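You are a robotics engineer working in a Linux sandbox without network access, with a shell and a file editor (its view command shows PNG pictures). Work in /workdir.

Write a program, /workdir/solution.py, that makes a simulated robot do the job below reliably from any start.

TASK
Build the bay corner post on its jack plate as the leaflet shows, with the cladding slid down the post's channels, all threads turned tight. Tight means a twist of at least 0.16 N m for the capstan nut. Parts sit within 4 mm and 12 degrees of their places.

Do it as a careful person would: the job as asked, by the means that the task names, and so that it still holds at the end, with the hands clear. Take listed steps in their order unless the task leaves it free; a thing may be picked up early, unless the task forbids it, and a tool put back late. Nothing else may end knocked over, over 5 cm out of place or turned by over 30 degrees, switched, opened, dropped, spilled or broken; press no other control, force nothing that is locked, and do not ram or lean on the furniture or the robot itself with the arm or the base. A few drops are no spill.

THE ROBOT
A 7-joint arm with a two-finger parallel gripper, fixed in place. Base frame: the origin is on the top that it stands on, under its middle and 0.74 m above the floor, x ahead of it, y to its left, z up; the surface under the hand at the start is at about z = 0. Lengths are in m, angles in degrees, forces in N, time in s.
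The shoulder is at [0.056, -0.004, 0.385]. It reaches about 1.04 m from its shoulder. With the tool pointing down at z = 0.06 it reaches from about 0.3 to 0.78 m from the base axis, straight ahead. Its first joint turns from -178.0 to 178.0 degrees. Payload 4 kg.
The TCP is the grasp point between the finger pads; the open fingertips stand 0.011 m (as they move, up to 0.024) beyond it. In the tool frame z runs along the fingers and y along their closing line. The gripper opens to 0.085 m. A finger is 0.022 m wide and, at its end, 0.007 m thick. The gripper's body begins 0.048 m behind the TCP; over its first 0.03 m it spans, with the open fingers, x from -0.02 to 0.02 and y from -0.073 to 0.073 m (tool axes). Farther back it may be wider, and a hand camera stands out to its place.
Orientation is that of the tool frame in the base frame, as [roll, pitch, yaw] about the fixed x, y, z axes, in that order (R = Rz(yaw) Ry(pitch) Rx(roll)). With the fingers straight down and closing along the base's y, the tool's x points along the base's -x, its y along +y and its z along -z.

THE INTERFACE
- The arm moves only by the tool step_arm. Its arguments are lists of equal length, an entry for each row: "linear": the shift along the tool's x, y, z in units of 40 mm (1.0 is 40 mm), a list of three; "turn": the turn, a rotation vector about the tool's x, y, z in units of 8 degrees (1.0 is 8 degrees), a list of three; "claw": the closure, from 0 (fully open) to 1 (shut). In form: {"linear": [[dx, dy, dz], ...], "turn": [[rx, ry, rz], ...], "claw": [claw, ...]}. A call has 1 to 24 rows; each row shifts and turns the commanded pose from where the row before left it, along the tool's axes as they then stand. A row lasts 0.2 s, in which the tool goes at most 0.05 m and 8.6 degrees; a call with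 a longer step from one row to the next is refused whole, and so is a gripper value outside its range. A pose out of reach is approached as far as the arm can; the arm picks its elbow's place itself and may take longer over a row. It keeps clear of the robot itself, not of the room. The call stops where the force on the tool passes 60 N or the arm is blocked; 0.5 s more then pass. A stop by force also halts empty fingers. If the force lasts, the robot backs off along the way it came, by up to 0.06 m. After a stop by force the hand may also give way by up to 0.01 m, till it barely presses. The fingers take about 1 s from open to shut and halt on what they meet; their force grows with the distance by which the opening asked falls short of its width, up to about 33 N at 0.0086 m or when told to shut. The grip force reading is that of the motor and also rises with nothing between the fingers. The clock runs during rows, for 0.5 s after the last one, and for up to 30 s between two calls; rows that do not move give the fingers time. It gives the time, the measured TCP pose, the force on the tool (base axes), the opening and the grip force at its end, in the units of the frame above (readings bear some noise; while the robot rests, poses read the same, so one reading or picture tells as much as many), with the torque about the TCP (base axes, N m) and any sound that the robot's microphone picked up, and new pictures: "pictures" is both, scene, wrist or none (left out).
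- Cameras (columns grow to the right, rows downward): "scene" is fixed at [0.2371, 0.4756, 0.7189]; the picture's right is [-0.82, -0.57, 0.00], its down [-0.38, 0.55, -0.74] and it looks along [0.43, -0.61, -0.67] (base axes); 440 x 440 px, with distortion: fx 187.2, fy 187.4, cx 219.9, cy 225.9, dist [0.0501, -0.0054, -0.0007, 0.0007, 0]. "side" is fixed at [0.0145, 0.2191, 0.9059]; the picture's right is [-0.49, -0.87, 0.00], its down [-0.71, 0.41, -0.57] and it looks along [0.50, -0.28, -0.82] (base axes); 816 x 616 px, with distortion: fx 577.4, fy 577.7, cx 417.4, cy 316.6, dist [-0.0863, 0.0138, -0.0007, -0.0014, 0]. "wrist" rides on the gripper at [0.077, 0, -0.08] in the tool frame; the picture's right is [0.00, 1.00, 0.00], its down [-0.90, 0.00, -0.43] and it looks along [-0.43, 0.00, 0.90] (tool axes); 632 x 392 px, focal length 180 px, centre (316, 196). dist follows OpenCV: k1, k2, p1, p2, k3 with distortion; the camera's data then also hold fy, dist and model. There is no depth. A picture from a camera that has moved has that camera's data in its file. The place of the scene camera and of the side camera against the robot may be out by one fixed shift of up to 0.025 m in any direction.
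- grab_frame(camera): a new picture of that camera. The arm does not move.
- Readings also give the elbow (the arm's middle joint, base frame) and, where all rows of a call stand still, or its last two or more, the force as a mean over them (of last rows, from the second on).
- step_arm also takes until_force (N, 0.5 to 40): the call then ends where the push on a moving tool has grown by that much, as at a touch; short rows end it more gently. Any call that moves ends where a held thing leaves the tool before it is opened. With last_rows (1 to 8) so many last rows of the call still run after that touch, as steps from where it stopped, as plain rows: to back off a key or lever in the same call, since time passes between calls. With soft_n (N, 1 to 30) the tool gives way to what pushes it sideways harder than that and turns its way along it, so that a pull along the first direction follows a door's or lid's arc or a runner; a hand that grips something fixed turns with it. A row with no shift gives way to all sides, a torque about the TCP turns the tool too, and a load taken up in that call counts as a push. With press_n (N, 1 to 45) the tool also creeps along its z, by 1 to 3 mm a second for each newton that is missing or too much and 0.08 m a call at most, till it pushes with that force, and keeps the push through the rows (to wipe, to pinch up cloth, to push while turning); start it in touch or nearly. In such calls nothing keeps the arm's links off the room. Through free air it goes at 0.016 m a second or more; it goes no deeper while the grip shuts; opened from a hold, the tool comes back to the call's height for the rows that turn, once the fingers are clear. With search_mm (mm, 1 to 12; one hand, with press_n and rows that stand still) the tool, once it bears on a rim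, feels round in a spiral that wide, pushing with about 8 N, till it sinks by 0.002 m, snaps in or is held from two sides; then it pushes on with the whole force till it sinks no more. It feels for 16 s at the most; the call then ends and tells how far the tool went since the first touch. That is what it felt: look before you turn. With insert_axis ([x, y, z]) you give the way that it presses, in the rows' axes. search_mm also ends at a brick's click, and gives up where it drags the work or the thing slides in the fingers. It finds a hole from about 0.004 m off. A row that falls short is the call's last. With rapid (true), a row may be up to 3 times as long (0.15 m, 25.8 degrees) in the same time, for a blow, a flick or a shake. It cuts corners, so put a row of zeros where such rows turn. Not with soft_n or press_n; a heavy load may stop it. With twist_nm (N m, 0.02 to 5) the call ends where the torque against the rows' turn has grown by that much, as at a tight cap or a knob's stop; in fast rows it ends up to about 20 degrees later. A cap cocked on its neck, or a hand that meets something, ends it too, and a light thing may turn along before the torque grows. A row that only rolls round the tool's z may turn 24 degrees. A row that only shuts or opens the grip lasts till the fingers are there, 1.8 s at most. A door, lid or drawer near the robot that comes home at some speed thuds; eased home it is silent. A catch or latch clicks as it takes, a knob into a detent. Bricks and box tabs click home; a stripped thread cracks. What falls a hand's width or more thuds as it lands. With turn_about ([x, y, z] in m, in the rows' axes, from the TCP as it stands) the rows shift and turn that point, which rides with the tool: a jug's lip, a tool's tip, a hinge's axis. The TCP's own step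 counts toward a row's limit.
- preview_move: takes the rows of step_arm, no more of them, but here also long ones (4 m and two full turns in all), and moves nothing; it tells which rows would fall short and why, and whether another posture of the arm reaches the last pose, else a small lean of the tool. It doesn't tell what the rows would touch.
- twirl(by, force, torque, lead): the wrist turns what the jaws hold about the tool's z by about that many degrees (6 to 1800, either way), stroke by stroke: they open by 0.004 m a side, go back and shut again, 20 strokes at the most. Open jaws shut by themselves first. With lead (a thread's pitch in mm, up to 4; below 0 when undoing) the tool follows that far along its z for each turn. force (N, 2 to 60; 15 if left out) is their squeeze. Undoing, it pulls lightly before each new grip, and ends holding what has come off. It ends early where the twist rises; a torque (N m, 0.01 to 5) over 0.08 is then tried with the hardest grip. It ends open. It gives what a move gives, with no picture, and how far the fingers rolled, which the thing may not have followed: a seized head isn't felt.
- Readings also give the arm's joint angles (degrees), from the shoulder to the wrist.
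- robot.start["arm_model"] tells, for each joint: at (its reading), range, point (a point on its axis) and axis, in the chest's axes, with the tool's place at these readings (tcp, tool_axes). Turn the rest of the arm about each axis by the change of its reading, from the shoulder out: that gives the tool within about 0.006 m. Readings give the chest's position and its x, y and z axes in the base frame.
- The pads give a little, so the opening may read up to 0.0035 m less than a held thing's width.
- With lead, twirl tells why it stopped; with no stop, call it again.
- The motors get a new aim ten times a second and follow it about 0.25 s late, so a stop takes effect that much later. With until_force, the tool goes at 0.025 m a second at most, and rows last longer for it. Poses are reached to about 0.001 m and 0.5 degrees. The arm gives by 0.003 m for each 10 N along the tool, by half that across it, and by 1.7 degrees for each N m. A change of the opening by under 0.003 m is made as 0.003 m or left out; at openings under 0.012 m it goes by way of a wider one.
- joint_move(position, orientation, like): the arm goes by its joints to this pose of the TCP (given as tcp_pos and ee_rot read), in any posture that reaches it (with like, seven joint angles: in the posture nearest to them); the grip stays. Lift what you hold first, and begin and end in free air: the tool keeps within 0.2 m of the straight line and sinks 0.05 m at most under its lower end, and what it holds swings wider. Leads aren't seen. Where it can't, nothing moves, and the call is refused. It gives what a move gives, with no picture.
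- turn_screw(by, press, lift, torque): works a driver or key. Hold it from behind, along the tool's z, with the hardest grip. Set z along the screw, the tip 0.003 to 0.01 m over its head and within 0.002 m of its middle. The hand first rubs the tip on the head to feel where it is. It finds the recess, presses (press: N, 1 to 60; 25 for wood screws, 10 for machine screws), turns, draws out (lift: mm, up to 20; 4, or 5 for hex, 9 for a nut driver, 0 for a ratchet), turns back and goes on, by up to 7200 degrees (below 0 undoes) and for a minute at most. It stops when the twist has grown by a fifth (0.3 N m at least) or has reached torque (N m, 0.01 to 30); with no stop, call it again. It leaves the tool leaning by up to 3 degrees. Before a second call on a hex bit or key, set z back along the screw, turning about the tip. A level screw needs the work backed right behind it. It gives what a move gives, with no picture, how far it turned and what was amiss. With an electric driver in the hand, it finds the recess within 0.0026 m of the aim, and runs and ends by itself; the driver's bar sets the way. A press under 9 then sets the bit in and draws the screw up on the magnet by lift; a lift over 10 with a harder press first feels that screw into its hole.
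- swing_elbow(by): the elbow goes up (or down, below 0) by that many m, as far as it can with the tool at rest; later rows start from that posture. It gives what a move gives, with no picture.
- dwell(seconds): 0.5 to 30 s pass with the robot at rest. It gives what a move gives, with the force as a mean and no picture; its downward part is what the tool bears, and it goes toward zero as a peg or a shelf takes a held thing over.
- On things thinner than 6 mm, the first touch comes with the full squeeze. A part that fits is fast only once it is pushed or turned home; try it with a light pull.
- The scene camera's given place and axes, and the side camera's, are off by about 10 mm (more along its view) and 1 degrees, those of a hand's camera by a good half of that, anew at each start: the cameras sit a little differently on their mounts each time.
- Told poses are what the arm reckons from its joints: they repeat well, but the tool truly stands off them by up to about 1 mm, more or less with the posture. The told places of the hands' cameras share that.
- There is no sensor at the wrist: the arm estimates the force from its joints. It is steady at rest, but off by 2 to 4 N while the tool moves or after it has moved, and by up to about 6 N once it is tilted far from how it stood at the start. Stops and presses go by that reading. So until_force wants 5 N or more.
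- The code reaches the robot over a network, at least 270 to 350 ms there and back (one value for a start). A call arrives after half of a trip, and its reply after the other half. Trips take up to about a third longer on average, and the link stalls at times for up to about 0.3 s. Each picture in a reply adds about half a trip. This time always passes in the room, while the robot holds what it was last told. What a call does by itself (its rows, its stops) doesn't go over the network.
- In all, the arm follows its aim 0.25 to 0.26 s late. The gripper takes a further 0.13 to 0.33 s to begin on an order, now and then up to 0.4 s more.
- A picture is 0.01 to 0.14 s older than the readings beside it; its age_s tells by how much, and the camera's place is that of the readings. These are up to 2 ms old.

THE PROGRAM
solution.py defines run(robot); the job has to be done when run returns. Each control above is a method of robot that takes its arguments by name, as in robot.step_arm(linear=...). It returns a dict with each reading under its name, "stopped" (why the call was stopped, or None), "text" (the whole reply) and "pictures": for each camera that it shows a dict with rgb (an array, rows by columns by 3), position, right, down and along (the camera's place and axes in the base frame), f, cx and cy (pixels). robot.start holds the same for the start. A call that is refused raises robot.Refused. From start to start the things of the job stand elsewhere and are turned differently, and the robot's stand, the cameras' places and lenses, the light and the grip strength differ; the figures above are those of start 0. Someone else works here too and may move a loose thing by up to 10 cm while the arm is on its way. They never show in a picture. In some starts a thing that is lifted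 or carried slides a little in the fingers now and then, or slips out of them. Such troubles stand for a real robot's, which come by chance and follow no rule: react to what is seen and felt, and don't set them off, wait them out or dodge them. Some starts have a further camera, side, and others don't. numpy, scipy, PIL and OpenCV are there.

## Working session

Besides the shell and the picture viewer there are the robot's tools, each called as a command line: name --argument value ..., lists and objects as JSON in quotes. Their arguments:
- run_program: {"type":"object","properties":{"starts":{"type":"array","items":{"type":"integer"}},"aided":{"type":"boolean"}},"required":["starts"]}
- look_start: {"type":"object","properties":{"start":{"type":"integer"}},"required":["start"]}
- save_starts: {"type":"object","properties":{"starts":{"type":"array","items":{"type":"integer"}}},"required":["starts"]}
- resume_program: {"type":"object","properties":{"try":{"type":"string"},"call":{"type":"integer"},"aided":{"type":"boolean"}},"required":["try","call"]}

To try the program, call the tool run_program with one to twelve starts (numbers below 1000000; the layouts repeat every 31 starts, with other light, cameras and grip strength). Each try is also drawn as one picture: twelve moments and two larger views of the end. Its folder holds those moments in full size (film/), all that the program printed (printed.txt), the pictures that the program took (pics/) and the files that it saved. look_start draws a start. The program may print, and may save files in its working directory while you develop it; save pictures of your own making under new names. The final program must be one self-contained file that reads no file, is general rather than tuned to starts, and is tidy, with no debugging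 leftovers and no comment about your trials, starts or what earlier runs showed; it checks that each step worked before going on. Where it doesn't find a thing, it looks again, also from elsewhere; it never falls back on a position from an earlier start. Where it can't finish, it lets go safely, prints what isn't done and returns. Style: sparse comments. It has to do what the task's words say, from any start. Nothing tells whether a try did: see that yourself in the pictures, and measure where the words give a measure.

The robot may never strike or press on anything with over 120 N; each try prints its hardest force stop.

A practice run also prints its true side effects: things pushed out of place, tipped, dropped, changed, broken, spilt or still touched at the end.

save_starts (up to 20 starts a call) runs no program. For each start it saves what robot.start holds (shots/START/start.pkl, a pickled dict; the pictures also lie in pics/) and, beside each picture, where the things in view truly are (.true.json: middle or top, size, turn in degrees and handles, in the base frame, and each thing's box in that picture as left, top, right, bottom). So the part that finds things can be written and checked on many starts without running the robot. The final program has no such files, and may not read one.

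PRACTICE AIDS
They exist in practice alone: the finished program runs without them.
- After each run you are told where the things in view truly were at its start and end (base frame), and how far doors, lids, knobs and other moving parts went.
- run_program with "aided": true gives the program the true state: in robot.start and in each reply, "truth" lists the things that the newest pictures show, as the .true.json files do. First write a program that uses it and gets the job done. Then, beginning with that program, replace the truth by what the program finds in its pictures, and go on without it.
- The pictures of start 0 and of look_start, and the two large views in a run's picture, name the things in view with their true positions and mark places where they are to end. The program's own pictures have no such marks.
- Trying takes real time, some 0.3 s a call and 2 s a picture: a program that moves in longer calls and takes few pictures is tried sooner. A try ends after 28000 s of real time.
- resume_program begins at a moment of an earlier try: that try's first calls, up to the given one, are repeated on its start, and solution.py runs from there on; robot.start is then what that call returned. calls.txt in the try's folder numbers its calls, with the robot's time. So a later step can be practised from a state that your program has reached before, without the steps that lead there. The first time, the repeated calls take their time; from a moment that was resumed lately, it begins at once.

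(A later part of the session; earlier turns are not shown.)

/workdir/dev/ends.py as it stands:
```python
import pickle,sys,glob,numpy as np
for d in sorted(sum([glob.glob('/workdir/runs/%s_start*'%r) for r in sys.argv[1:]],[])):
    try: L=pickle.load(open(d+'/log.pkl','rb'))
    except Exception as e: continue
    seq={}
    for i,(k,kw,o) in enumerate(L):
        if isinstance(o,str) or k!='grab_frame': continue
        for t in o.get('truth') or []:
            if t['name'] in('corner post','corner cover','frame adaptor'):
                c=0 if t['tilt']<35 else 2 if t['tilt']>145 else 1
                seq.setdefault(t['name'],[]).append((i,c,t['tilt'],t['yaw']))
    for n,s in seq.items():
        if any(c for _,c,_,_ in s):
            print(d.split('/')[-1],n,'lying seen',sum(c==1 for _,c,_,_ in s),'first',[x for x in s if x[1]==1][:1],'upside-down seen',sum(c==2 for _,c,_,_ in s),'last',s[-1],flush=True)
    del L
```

run_program --starts '[325,324,332,315,316,322,323,263,270,269,218,255]' --aided true

```text
start 325: the program ran to its end; ended at 706 s after 190 calls; force stops 0; side effects: none; picture: runs/046_start325/film.png
truly, at the start (base frame, m): thrust washer middle [0.393, -0.029, 0.004], turned 112.0 degrees; post foot middle [0.467, 0.092, 0.015], turned 29.0 degrees; corner post middle [0.305, 0.541, 0.055], turned 30.0 degrees; frame adaptor middle [0.324, 0.066, 0.055], turned 53.0 degrees; frame adaptor middle [0.531, -0.125, 0.055], turned -133.0 degrees; corner cover middle [0.337, 0.422, 0.055], turned -167.0 degrees; post head middle [0.317, -0.207, 0.02], turned -3.0 degrees; capstan nut middle [0.215, -0.038, 0.009], turned -176.0 degrees; leaflet middle [0.659, 0.184, 0.133], turned -90.0 degrees; jack plate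 middle [0.31, 0.2, 0.03], turned -90.0 degrees
truly, at the end (base frame, m): thrust washer middle [0.355, 0.123, 0.017], turned -178.0 degrees; post foot middle [0.467, 0.092, 0.015], turned 29.0 degrees; corner post middle [0.305, 0.541, 0.055], turned 30.0 degrees; frame adaptor middle [0.324, 0.066, 0.055], turned 53.0 degrees; frame adaptor middle [0.531, -0.125, 0.055], turned -133.0 degrees; corner cover middle [0.337, 0.422, 0.055], turned -167.0 degrees; post head middle [0.317, -0.207, 0.02], turned -3.0 degrees; capstan nut middle [0.31, 0.2, 0.023], turned -164.0 degrees
#189 Stopped: not found: washer. Not fitted: washer, foot, post, cover, adaptor, adaptor, head

start 324: the program ran to its end; ended at 1270 s after 435 calls; force stops 0; side effects: none; picture: runs/046_start324/film.png
truly, at the start (base frame, m): thrust washer middle [0.661, -0.309, 0.004], turned -151.0 degrees; post foot middle [0.397, -0.125, 0.015], turned 91.0 degrees; corner post middle [0.521, -0.086, 0.055], turned 175.0 degrees; frame adaptor middle [0.789, -0.338, 0.055], turned 142.0 degrees; frame adaptor middle [0.699, -0.237, 0.055], turned -35.0 degrees; corner cover middle [0.676, -0.129, 0.055], turned -129.0 degrees; post head middle [0.49, -0.416, 0.02], turned -133.0 degrees; capstan nut middle [0.454, -0.27, 0.009], turned 138.0 degrees; leaflet middle [0.726, 0.11, 0.133], turned -38.0 degrees; jack plate middle [0.573, -0.205, 0.03], turned -45.0 degrees
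truly, at the end (base frame, m): thrust washer middle [0.574, -0.205, 0.036], turned -82.0 degrees; post foot middle [0.573, -0.205, 0.055], turned 134.0 degrees; corner post middle [0.574, -0.205, 0.101], turned 134.0 degrees; frame adaptor middle [0.596, -0.229, 0.101], turned -46.0 degrees; frame adaptor middle [0.597, -0.183, 0.101], turned 44.0 degrees; corner cover middle [0.567, -0.205, 0.101], turned 135.0 degrees; post head middle [0.574, -0.204, 0.158], turned -136.0 degrees; capstan nut middle [0.573, -0.205, 0.023], turned 101.0 degrees; jack plate middle [0.573, -0.205, 0.03], turned -46.0 degrees; leaflet middle [0.726, 0.11, 0.133], turned -38.0 degrees
#433 The post is built.

start 332: the program ran to its end; ended at 1415 s after 500 calls; force stops 0; side effects: none; picture: runs/046_start332/film.png
truly, at the start (base frame, m): thrust washer middle [0.575, 0.098, 0.004], turned 44.0 degrees; post foot middle [0.347, 0.335, 0.015], turned -58.0 degrees; corner post middle [0.19, 0.422, 0.055], turned 118.0 degrees; frame adaptor middle [0.65, 0.292, 0.055], turned 86.0 degrees; frame adaptor middle [0.543, 0.462, 0.055], turned -79.0 degrees; corner cover middle [0.182, 0.246, 0.055], turned -162.0 degrees; post head middle [0.64, 0.495, 0.02], turned -93.0 degrees; capstan nut middle [0.464, 0.156, 0.009], turned 55.0 degrees; leaflet middle [0.523, 0.658, 0.133], turned 1.0 degrees; jack plate middle [0.5, 0.31, 0.03], turned 0.0 degrees
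truly, at the end (base frame, m): thrust washer middle [0.5, 0.311, 0.036], turned 67.0 degrees; post foot middle [0.499, 0.311, 0.055], turned -1.0 degrees; corner post middle [0.499, 0.311, 0.101], turned -1.0 degrees; frame adaptor middle [0.53, 0.311, 0.101], turned -1.0 degrees; frame adaptor middle [0.499, 0.343, 0.101], turned 89.0 degrees; corner cover middle [0.494, 0.306, 0.101], turned 179.0 degrees; post head middle [0.499, 0.312, 0.158], turned -91.0 degrees; capstan nut middle [0.5, 0.31, 0.023], turned 30.0 degrees; jack plate middle [0.5, 0.31, 0.03], turned -1.0 degrees; leaflet middle [0.523, 0.658, 0.133], turned 1.0 degrees
#498 The post is built.

start 315: the program ran to its end; ended at 1065 s after 353 calls; force stops 0; side effects: none; picture: runs/046_start315/film.png
truly, at the start (base frame, m): thrust washer middle [0.594, -0.141, 0.004], turned -136.0 degrees; post foot middle [0.391, -0.131, 0.015], turned 170.0 degrees; corner post middle [0.436, 0.217, 0.055], turned 74.0 degrees; frame adaptor middle [0.733, -0.072, 0.055], turned -87.0 degrees; frame adaptor middle [0.632, -0.2, 0.055], turned -94.0 degrees; corner cover middle [0.579, 0.033, 0.055], turned 81.0 degrees; post head middle [0.629, -0.388, 0.02], turned 38.0 degrees; capstan nut middle [0.814, -0.151, 0.009], turned -163.0 degrees; jack plate middle [0.502, -0.064, 0.03], turned -45.0 degrees; leaflet middle [0.766, 0.113, 0.133], turned -45.0 degrees
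truly, at the end (base frame, m): thrust washer middle [0.502, -0.064, 0.036], turned -121.0 degrees; post foot middle [0.501, -0.064, 0.055], turned 135.0 degrees; corner post middle [0.501, -0.064, 0.101], turned -45.0 degrees; frame adaptor middle [0.523, -0.087, 0.101], turned -45.0 degrees; frame adaptor middle [0.523, -0.042, 0.101], turned 45.0 degrees; corner cover middle [0.494, -0.064, 0.101], turned 135.0 degrees; post head middle [0.501, -0.064, 0.158], turned 45.0 degrees; capstan nut middle [0.502, -0.064, 0.023], turned -135.0 degrees; jack plate middle [0.502, -0.064, 0.03], turned -46.0 degrees; leaflet middle [0.766, 0.113, 0.133], turned -45.0 degrees
#351 The post is built.

start 316: the program ran to its end; ended at 1187 s after 366 calls; force stops 0; side effects: none; picture: runs/046_start316/film.png
truly, at the start (base frame, m): thrust washer middle [0.607, 0.15, 0.004], turned -47.0 degrees; post foot middle [0.72, 0.486, 0.015], turned -129.0 degrees; corner post middle [0.694, 0.214, 0.055], turned -167.0 degrees; frame adaptor middle [0.489, 0.023, 0.055], turned 133.0 degrees; frame adaptor middle [0.485, -0.126, 0.055], turned -116.0 degrees; corner cover middle [0.839, 0.398, 0.055], turned -41.0 degrees; post head middle [0.38, 0.029, 0.02], turned -55.0 degrees; capstan nut middle [0.504, 0.123, 0.009], turned 108.0 degrees; leaflet middle [0.777, 0.029, 0.133], turned -134.0 degrees; jack plate middle [0.537, 0.241, 0.03], turned -135.0 degrees
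truly, at the end (base frame, m): thrust washer middle [0.538, 0.241, 0.036], turned -8.0 degrees; post foot middle [0.537, 0.24, 0.055], turned -135.0 degrees; corner post middle [0.537, 0.239, 0.101], turned -135.0 degrees; frame adaptor middle [0.514, 0.216, 0.101], turned -135.0 degrees; frame adaptor middle [0.56, 0.216, 0.101], turned -45.0 degrees; corner cover middle [0.537, 0.246, 0.101], turned 46.0 degrees; post head middle [0.538, 0.239, 0.158], turned -45.0 degrees; capstan nut middle [0.537, 0.241, 0.023], turned 104.0 degrees; jack plate middle [0.537, 0.241, 0.03], turned -136.0 degrees; leaflet middle [0.777, 0.029, 0.133], turned -134.0 degrees
#364 The post is built.

start 322: the program ran to its end; ended at 880 s after 248 calls; force stops 0; side effects: none; picture: runs/046_start322/film.png
truly, at the start (base frame, m): thrust washer middle [0.7, 0.008, 0.004], turned 127.0 degrees; post foot middle [0.393, 0.348, 0.015], turned 48.0 degrees; corner post middle [0.057, 0.32, 0.055], turned -45.0 degrees; frame adaptor middle [0.517, 0.154, 0.055], turned -121.0 degrees; frame adaptor middle [0.708, 0.461, 0.055], turned -176.0 degrees; corner cover middle [0.16, 0.188, 0.055], turned -46.0 degrees; post head middle [0.719, 0.265, 0.02], turned -161.0 degrees; capstan nut middle [0.505, 0.265, 0.009], turned -175.0 degrees; leaflet middle [0.368, 0.537, 0.133], turned 2.0 degrees; jack plate middle [0.4, 0.21, 0.03], turned 0.0 degrees
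truly, at the end (base frame, m): thrust washer middle [0.401, 0.21, 0.036], turned 156.0 degrees; post foot middle [0.4, 0.21, 0.055], turned 0.0 degrees; corner post middle [0.4, 0.21, 0.101], turned -90.0 degrees; frame adaptor middle [0.45, 0.001, 0.055], turned 180.0 degrees; frame adaptor middle [0.676, 0.552, 0.027], turned -175.0 degrees; corner cover middle [0.395, 0.204, 0.101], turned 180.0 degrees; post head middle [0.719, 0.265, 0.02], turned -161.0 degrees; capstan nut middle [0.4, 0.21, 0.023], turned -175.0 degrees; jack plate middle [0.4, 0.21, 0.03], turned -1.0 degrees
#246 Stopped: the adaptor cannot be gripped. Not fitted: adaptor, adaptor, head

start 323: the program ran to its end; ended at 686 s after 235 calls; force stops 0; side effects: none; picture: runs/046_start323/film.png
truly, at the start (base frame, m): thrust washer middle [0.661, -0.146, 0.004], turned 104.0 degrees; post foot middle [0.232, 0.272, 0.015], turned -56.0 degrees; corner post middle [0.047, 0.34, 0.055], turned -174.0 degrees; frame adaptor middle [0.325, 0.062, 0.055], turned -21.0 degrees; frame adaptor middle [0.465, 0.136, 0.055], turned -37.0 degrees; corner cover middle [0.375, 0.311, 0.055], turned -149.0 degrees; post head middle [0.489, -0.12, 0.02], turned -166.0 degrees; capstan nut middle [0.515, 0.077, 0.009], turned 66.0 degrees; leaflet middle [0.515, 0.416, 0.133], turned -47.0 degrees; jack plate middle [0.29, 0.148, 0.03], turned -45.0 degrees
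truly, at the end (base frame, m): thrust washer middle [0.29, 0.148, 0.036], turned 164.0 degrees; post foot middle [0.29, 0.149, 0.055], turned -134.0 degrees; corner post middle [0.291, 0.149, 0.101], turned 136.0 degrees; frame adaptor middle [0.312, 0.172, 0.101], turned 46.0 degrees; frame adaptor middle [0.314, 0.127, 0.101], turned -44.0 degrees; corner cover middle [0.283, 0.149, 0.101], turned 136.0 degrees; post head middle [0.291, 0.15, 0.158], turned -134.0 degrees; capstan nut middle [0.29, 0.148, 0.023], turned 96.0 degrees; jack plate middle [0.29, 0.148, 0.03], turned -46.0 degrees; leaflet middle [0.515, 0.416, 0.133], turned -47.0 degrees
#233 The post is built.

start 263: the program ran to its end; ended at 769 s after 186 calls; force stops 0; side effects: none; picture: runs/046_start263/film.png
truly, at the start (base frame, m): thrust washer middle [0.393, -0.029, 0.004], turned 112.0 degrees; post foot middle [0.467, 0.092, 0.015], turned 29.0 degrees; corner post middle [0.305, 0.541, 0.055], turned 30.0 degrees; frame adaptor middle [0.324, 0.066, 0.055], turned 53.0 degrees; frame adaptor middle [0.531, -0.125, 0.055], turned -133.0 degrees; corner cover middle [0.337, 0.422, 0.055], turned -167.0 degrees; post head middle [0.317, -0.207, 0.02], turned -3.0 degrees; capstan nut middle [0.215, -0.038, 0.009], turned -176.0 degrees; jack plate middle [0.31, 0.2, 0.03], turned -90.0 degrees; leaflet middle [0.659, 0.184, 0.133], turned -90.0 degrees
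truly, at the end (base frame, m): thrust washer middle [0.33, 0.242, 0.014], turned -115.0 degrees; post foot middle [0.467, 0.092, 0.015], turned 29.0 degrees; corner post middle [0.305, 0.541, 0.055], turned 30.0 degrees; frame adaptor middle [0.324, 0.066, 0.055], turned 53.0 degrees; frame adaptor middle [0.531, -0.125, 0.055], turned -133.0 degrees; corner cover middle [0.337, 0.422, 0.055], turned -167.0 degrees; post head middle [0.317, -0.207, 0.02], turned -3.0 degrees; capstan nut middle [0.31, 0.2, 0.023], turned 72.0 degrees; jack plate middle [0.31, 0.2, 0.03], turned -90.0 degrees; leaflet middle [0.659, 0.184, 0.133], turned -90.0 degrees
#184 Stopped: the washer cannot be gripped. Not fitted: washer, foot, post, cover, adaptor, adaptor, head

start 270: the program ran to its end; ended at 948 s after 306 calls; force stops 0; side effects: none; picture: runs/046_start270/film.png
truly, at the start (base frame, m): thrust washer middle [0.575, 0.098, 0.004], turned 44.0 degrees; post foot middle [0.347, 0.335, 0.015], turned -58.0 degrees; corner post middle [0.19, 0.422, 0.055], turned 118.0 degrees; frame adaptor middle [0.65, 0.292, 0.055], turned 86.0 degrees; frame adaptor middle [0.543, 0.462, 0.055], turned -79.0 degrees; corner cover middle [0.182, 0.246, 0.055], turned -162.0 degrees; post head middle [0.64, 0.495, 0.02], turned -93.0 degrees; capstan nut middle [0.464, 0.156, 0.009], turned 55.0 degrees; leaflet middle [0.523, 0.658, 0.133], turned 1.0 degrees; jack plate middle [0.5, 0.31, 0.03], turned 0.0 degrees
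truly, at the end (base frame, m): thrust washer middle [0.5, 0.31, 0.036], turned 67.0 degrees; post foot middle [0.5, 0.311, 0.055], turned -90.0 degrees; corner post middle [0.5, 0.311, 0.101], turned 0.0 degrees; frame adaptor middle [0.533, 0.312, 0.101], turned 0.0 degrees; frame adaptor middle [0.5, 0.344, 0.101], turned 90.0 degrees; corner cover middle [0.495, 0.306, 0.101], turned -180.0 degrees; post head middle [0.501, 0.312, 0.158], turned -89.0 degrees; capstan nut middle [0.5, 0.31, 0.023], turned 52.0 degrees; jack plate middle [0.5, 0.31, 0.03], turned -1.0 degrees; leaflet middle [0.523, 0.658, 0.133], turned 1.0 degrees
#304 The post is built.

start 269: the program ran to its end; ended at 751 s after 294 calls; force stops 0; side effects: none; picture: runs/046_start269/film.png
truly, at the start (base frame, m): thrust washer middle [0.497, -0.054, 0.004], turned -15.0 degrees; post foot middle [0.706, 0.368, 0.015], turned -76.0 degrees; corner post middle [0.707, 0.215, 0.055], turned 47.0 degrees; frame adaptor middle [0.229, -0.204, 0.055], turned -41.0 degrees; frame adaptor middle [0.436, 0.04, 0.055], turned 142.0 degrees; corner cover middle [0.657, 0.061, 0.055], turned 128.0 degrees; post head middle [0.318, -0.049, 0.02], turned -53.0 degrees; capstan nut middle [0.426, -0.148, 0.009], turned -157.0 degrees; leaflet middle [0.798, -0.147, 0.133], turned -137.0 degrees
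truly, at the end (base frame, m): thrust washer middle [0.574, 0.134, 0.036], turned 15.0 degrees; post foot middle [0.573, 0.134, 0.055], turned -45.0 degrees; corner post middle [0.574, 0.134, 0.101], turned 46.0 degrees; frame adaptor middle [0.597, 0.111, 0.101], turned -44.0 degrees; frame adaptor middle [0.552, 0.111, 0.101], turned -134.0 degrees; corner cover middle [0.575, 0.142, 0.101], turned 46.0 degrees; post head middle [0.575, 0.134, 0.158], turned -45.0 degrees; capstan nut middle [0.573, 0.134, 0.023], turned -111.0 degrees; jack plate middle [0.573, 0.134, 0.03], turned -136.0 degrees; leaflet middle [0.798, -0.147, 0.133], turned -137.0 degrees
#292 The post is built.

start 218: the program ran to its end; ended at 709 s after 267 calls; force stops 0; side effects: none; picture: runs/046_start218/film.png
truly, at the start (base frame, m): thrust washer middle [0.573, 0.363, 0.004], turned -162.0 degrees; post foot middle [0.39, 0.351, 0.015], turned -125.0 degrees; corner post middle [0.378, 0.087, 0.055], turned -164.0 degrees; frame adaptor middle [0.528, 0.255, 0.055], turned 134.0 degrees; frame adaptor middle [0.556, 0.636, 0.055], turned 39.0 degrees; corner cover middle [0.251, 0.118, 0.055], turned -177.0 degrees; post head middle [0.669, 0.324, 0.02], turned 176.0 degrees; capstan nut middle [0.517, 0.427, 0.009], turned 175.0 degrees; jack plate middle [0.417, 0.219, 0.03], turned 45.0 degrees
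truly, at the end (base frame, m): thrust washer middle [0.418, 0.22, 0.036], turned -172.0 degrees; post foot middle [0.417, 0.22, 0.055], turned -134.0 degrees; corner post middle [0.417, 0.22, 0.101], turned -134.0 degrees; frame adaptor middle [0.438, 0.243, 0.101], turned 45.0 degrees; frame adaptor middle [0.393, 0.243, 0.101], turned 136.0 degrees; corner cover middle [0.417, 0.212, 0.101], turned -134.0 degrees; post head middle [0.416, 0.22, 0.158], turned 135.0 degrees; capstan nut middle [0.417, 0.219, 0.023], turned 174.0 degrees; jack plate middle [0.417, 0.219, 0.03], turned 44.0 degrees; leaflet middle [0.225, 0.503, 0.133], turned 48.0 degrees
#265 The post is built.

start 255: the program ran to its end; ended at 829 s after 288 calls; force stops 0; side effects: none; picture: runs/046_start255/film.png
truly, at the start (base frame, m): thrust washer middle [0.55, -0.129, 0.004], turned 33.0 degrees; post foot middle [0.65, 0.199, 0.015], turned 24.0 degrees; corner post middle [0.756, 0.381, 0.055], turned -98.0 degrees; frame adaptor middle [0.437, 0.046, 0.055], turned -43.0 degrees; frame adaptor middle [0.397, -0.174, 0.055], turned 16.0 degrees; corner cover middle [0.466, 0.257, 0.055], turned -39.0 degrees; post head middle [0.489, -0.054, 0.02], turned -152.0 degrees; capstan nut middle [0.748, 0.089, 0.009], turned -141.0 degrees; leaflet middle [0.793, -0.096, 0.133], turned -134.0 degrees; jack plate middle [0.537, 0.099, 0.03], turned -135.0 degrees
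truly, at the end (base frame, m): thrust washer middle [0.538, 0.099, 0.036], turned 32.0 degrees; post foot middle [0.537, 0.099, 0.055], turned 45.0 degrees; corner post middle [0.538, 0.099, 0.101], turned -45.0 degrees; frame adaptor middle [0.515, 0.076, 0.101], turned -135.0 degrees; frame adaptor middle [0.561, 0.076, 0.101], turned -45.0 degrees; corner cover middle [0.538, 0.106, 0.101], turned 45.0 degrees; post head middle [0.538, 0.099, 0.158], turned -135.0 degrees; capstan nut middle [0.537, 0.099, 0.023], turned -142.0 degrees; jack plate middle [0.537, 0.099, 0.03], turned -136.0 degrees; leaflet middle [0.793, -0.096, 0.133], turned -134.0 degrees
#286 The post is built.
```

```bash
cd /workdir; cat dev/a.txt; for s in 325 263 322; do echo == $s; sed -n '/PRINT/,$p' runs/046_start$s/dbg.txt | grep -v " q0\.\| grip " | tail -24 | cut -c1-170; done; python3 dev/ends.py 046
```

```text
cases 186 fails 0 flips 0 picks [  0   9 112  63   2] pushed 8 bad 2
(11, 4, 22) cover picks 5 [-0.7 -0.7  0. ]
cases 186 fails 0 flips 0 picks [  0   1 115  66   3   1] pushed 25 bad 0
(1, 6, 32) adaptor: cannot be gripped at [0.49 0.74] r 0.85 bench [0.42 0.32] ax -50 up [ 1. -0.  0.] {} picks 0
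ok (2, 2, 30) pushes 2 picks 3 bad 0
ok (8, 4, 32) pushes 2 picks 3 bad 0
(13, 4, 32) cover: cannot be gripped at [0.18 0.14] r 0.18 bench [-0.07 -0.09] ax 59 up [-1.  0.  0.] {'stand': 13, 'plate': 7} picks 0
ok (16, 4, 32) pushes 2 picks 3 bad 0
ok (17, 2, 30) pushes 2 picks 2 bad 0
ok (19, 2, 30) pushes 2 picks 2 bad 0
ok (24, 2, 30) pushes 1 picks 2 bad 4
ok (27, 4, 30) pushes 2 picks 3 bad 0
failed 9 of 248
done
== 325
#62 plan_shifting nut lean 20 w 44 play 16 goal [-222.54 -157.44   -1.5 ] tilt [0. 0.] yaw 170.22
#76 pick nut t 225 z 26.9 F [-1.9, 1.0, 0.8] gap 43.6 stop 
#85 lower   6 t 249 z 27.2 F [-0.6, 0.9, 0.8] gap 43.6 stop stopped in row 6: the force on part z 1.9
#87 stand nut
#87 plan_seating nut lean 0 w 44 play 16 goal 120
#97 pick nut t 270 z 23.9 F [-0.4, 2.0, 0.2] gap 43.2 stop 
#110 lower   8 t 290 z 49.9 F [-2.0, 0.6, 0.7] gap 42.9 stop stopped in row 8: the force on part z 26.1
#110 insert nut True [-0.03 -0.76 26.11] tilt [-0.26 -0.1 ] yaw 120.00
#115 screw [-0.03 -0.76 16.01] tilt [-0.26 -0.1 ] yaw 120.00 t 529 z 39.7 F [-1.0, 1.1, 0.2] gap 65.3 stop the twist at the wrist rose to
#118 look_back nut [ 0.23  0.66 14.87] tilt [ 0.09 -0.06] yaw 120.07 ERR [ 1.1 -0.5  0.7] tilt 0/0
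#118 plan_seating washer lean 0 w 36 play 16 goal 30
#126 confirm   washer True m0.44 0.44 ERR [-0.3 -0.2 -0.5] tilt 0/0
#129 pick washer t 556 z 25.3 F [-1.6, -0.2, -0.7] gap 33.3 stop 
#131 insert RAISED Lost('the washer slipped out of the fingers')
PRINT the washer slipped out of the fingers; looking for it
#143 find_on_stack washer False m0.00 [ 22.65  16.82 144.05] tilt [-0.4  -0.08] yaw 26.60 ERR [-27.8  54.  131. ] tilt 0/90
#143 candidates washer (0, 0.008) [0.17 0.14 0.   0.  ] [113.61  11.65  -0.72] tilt [-0. -0.] yaw 90.22
#143 candidates washer (0.018, 0.03, 0.045) [0.17 0.   0.   0.  ] [277.2  214.26  29.26] tilt [0. 0.] yaw 90.22
#153 candidates washer (0, 0.008) [0.19 0.17 0.1  0.  ] [77.15 45.31  7.41] tilt [0. 0.] yaw 0.00
#164 candidates washer (0, 0.008) [0.19 0.17 0.1  0.  ] [77.15 45.31  7.41] tilt [0. 0.] yaw 0.00
#177 candidates washer (0, 0.008) [0.19 0.17 0.04 0.  ] [77.15 45.31  7.41] tilt [0. 0.] yaw 0.00
#189 candidates washer (0.018, 0.03, 0.045) [0.15 0.14 0.   0.  ] [ 99.33 266.34  29.33] tilt [-0. -0.] yaw -0.00
#189 refind RAISED Trouble('not found: washer')
PRINT Stopped: not found: washer. Not fitted: washer, foot, post, cover, adaptor, adaptor, head
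== 263
#128 pick washer t 572 z 25.9 F [-1.1, -0.8, 0.5] gap 33.3 stop 
#130 insert RAISED Lost('the washer slipped out of the fingers')
PRINT the washer slipped out of the fingers; looking for it
#142 find_on_stack washer False m0.00 [ 83.61  54.38 145.01] tilt [-0.06 -0.12] yaw 17.61 ERR [  34.6 -126.4  135. ] tilt 0/180
#142 candidates washer (0, 0.008) [0.28 0.19 0.14 0.  ] [-54.05  20.28   7.37] tilt [-0. -0.] yaw 90.22
#150 candidates washer (0, 0.008) [0.13 0.09 0.08 0.  ] [-52.92  19.55   7.22] tilt [ 0. -0.] yaw 90.22
#150 candidates washer (0.018, 0.03, 0.045) [0.48 0.29 0.  ] [-43.52  20.72  17.19] tilt [ 0. -0.] yaw 90.22
#150 inspect washer 0.63 [-42.64  19.37  10.21] tilt [ 1.8  -4.43] yaw 90.17 ERR [-0.2 -0.1  0.2] tilt 5/180
#150 refind washer [-42.64  19.37  10.21] tilt [ 1.8  -4.43] yaw 90.17
#150 plan_seating washer lean 0 w 36 play 16 goal 90
#164 pick washer t 677 z 35.6 F [0.2, 0.2, 0.8] gap 33.3 stop 
#165 insert RAISED Lost('the washer slipped out of the fingers')
PRINT the washer slipped out of the fingers; looking for it
#176 find_on_stack washer False m0.00 [-42.52  18.79  76.11] tilt [ 1.73 -4.55] yaw 88.43 ERR [-1.8 -0.2 66.1] tilt 5/180
#176 candidates washer (0, 0.008) [0.22 0.12 0.   0.  ] [112.22  12.2   -0.74] tilt [-0. -0.] yaw 90.22
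#176 candidates washer (0.018, 0.03, 0.045) [0.47 0.31 0.01 0.  ] [-43.28  21.19  17.1 ] tilt [0. 0.] yaw 90.22
#184 candidates washer (0, 0.008) [0.26 0.09 0.06 0.  ] [-52.58  21.13   7.29] tilt [0. 0.] yaw 90.22
#184 candidates washer (0.018, 0.03, 0.045) [0.47 0.27 0.  ] [-42.94  21.38  17.15] tilt [ 0. -0.] yaw 90.23
#184 inspect washer 0.65 [-42.36  17.52   5.93] tilt [ 0.78 20.05] yaw 88.57 ERR [-1.3 -0.3 -4.3] tilt 20/180
#184 refind washer [-42.36  17.52   5.93] tilt [ 0.78 20.05] yaw 88.57
#184 plan_seating washer none
#184 plan_shifting washer none
#184 plan_pushing washer None
PRINT Stopped: the washer cannot be gripped. Not fitted: washer, foot, post, cover, adaptor, adaptor, head
== 322
#197 plan_seating adaptor none
#197 plan_shifting adaptor none
#197 plan_shifting adaptor lean 19 w 54 play 16 goal [  65.11 -182.55    0.  ] tilt [0. 0.] yaw -120.01
#197 plan_pushing adaptor top False lean 45 gap 50 stroke [  12.28 -179.58    0.  ] from [653.88 535.68  18.98] to [666.15 356.1   18.98]
#203 lower   15 t 695 z 41.6 F [1.3, 2.6, -1.8] gap 50.4 stop  None
PRINT the adaptor had to be pushed into the open; looking for it
#213 candidates adaptor (0, 0.008) [0.66 0.52 0.49 0.49] [302.65 400.57  26.98] tilt [  5.32 -57.05] yaw -174.67
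#215 candidates adaptor (0, 0.008) [0.5  0.43 0.31 0.27] [305.3  395.89  34.92] tilt [  5.44 -57.04] yaw -174.55
#215 candidates adaptor (0.018, 0.03, 0.045) [0.45 0.43 0.31 0.3 ] [250.1  281.53  45.06] tilt [-5.44 57.04] yaw 5.45
#215 inspect adaptor 0.45 [313.21 285.04  23.39] tilt [-3.07 56.33] yaw -176.88 ERR [ 3.2 -4.5  6. ] tilt 80/90
#227 candidates adaptor (0, 0.008) [0.41 0.35 0.34 0.34] [-65.1   -7.56 -20.74] tilt [57.28  1.27] yaw 58.16
#227 candidates adaptor (0.018, 0.03, 0.045) [0.26 0.22 0.21 0.13] [ 32.48 -54.97  60.93] tilt [-4.35 57.13] yaw 134.81
#227 inspect adaptor 0.47 [-66.14 -14.4   -9.  ] tilt [56.54  1.58] yaw -59.44 ERR [-123.    34.5  -42.6] tilt 99/0
#227 refind adaptor [ 42.4  -11.37 -26.59] tilt [-56.54  -1.58] yaw -59.44
#227 plan_seating adaptor none
#227 plan_shifting adaptor none
#227 plan_shifting adaptor lean 0 w 54 play 16 goal [  81.   -210.09    0.  ] tilt [0. 0.] yaw 179.99
#237 pick adaptor t 845 z 104.1 F [2.7, 0.8, -0.5] gap 54.0 stop 
#244 lower   6 t 862 z 104.1 F [0.6, 1.2, 0.6] gap 54.0 stop stopped in row 5: the force on part z 0.3
#246 stand adaptor
#246 plan_seating adaptor none
#246 plan_shifting adaptor none
#246 plan_pushing adaptor None
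PRINT Stopped: the adaptor cannot be gripped. Not fitted: adaptor, adaptor, head
046_start316 corner cover lying seen 27 first [(140, 1, 81, -61.0)] upside-down seen 0 last (364, 0, 0, 46.0)
046_start322 frame adaptor lying seen 16 first [(191, 1, 90, -171.0)] upside-down seen 0 last (242, 1, 90, -175.0)
046_start324 frame adaptor lying seen 33 first [(232, 1, 90, -33.0)] upside-down seen 0 last (433, 0, 0, 44.0)
046_start332 frame adaptor lying seen 33 first [(307, 1, 90, -18.0)] upside-down seen 0 last (498, 0, 0, 89.0)
```

```bash
cd /workdir; ls; wc -l src/*.py; cat dev/build.sh; ls runs | tail -30
```

```text
dev
pics
runs
shots
solution.py
src
start0
  146 src/a_geometry.py
  252 src/b_shapes.py
  103 src/c_arm.py
  216 src/d_eye.py
  215 src/e_finder.py
  166 src/f_mover.py
  185 src/g_survey.py
  303 src/h_planner.py
  304 src/i_job.py
 1890 total
#!/bin/bash
# usage: build.sh extra files...
cd /workdir; cat src/[a-z]_*.py > solution.py; for f in "$@"; do cat dev/$f >> solution.py; done; python3 -c "import ast;ast.parse(open('/workdir/solution.py').read())"
042_start14
042_start28
042_start4
042_start6
043_start1
043_start11
043_start14
043_start17
043_start23
043_start4
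043_start6
043_start9
044_start1
044_start14
044_start23
044_start4
044_start9
045_start9
046_start218
046_start255
046_start263
046_start269
046_start270
046_start315
046_start316
046_start322
046_start323
046_start324
046_start325
046_start332
```

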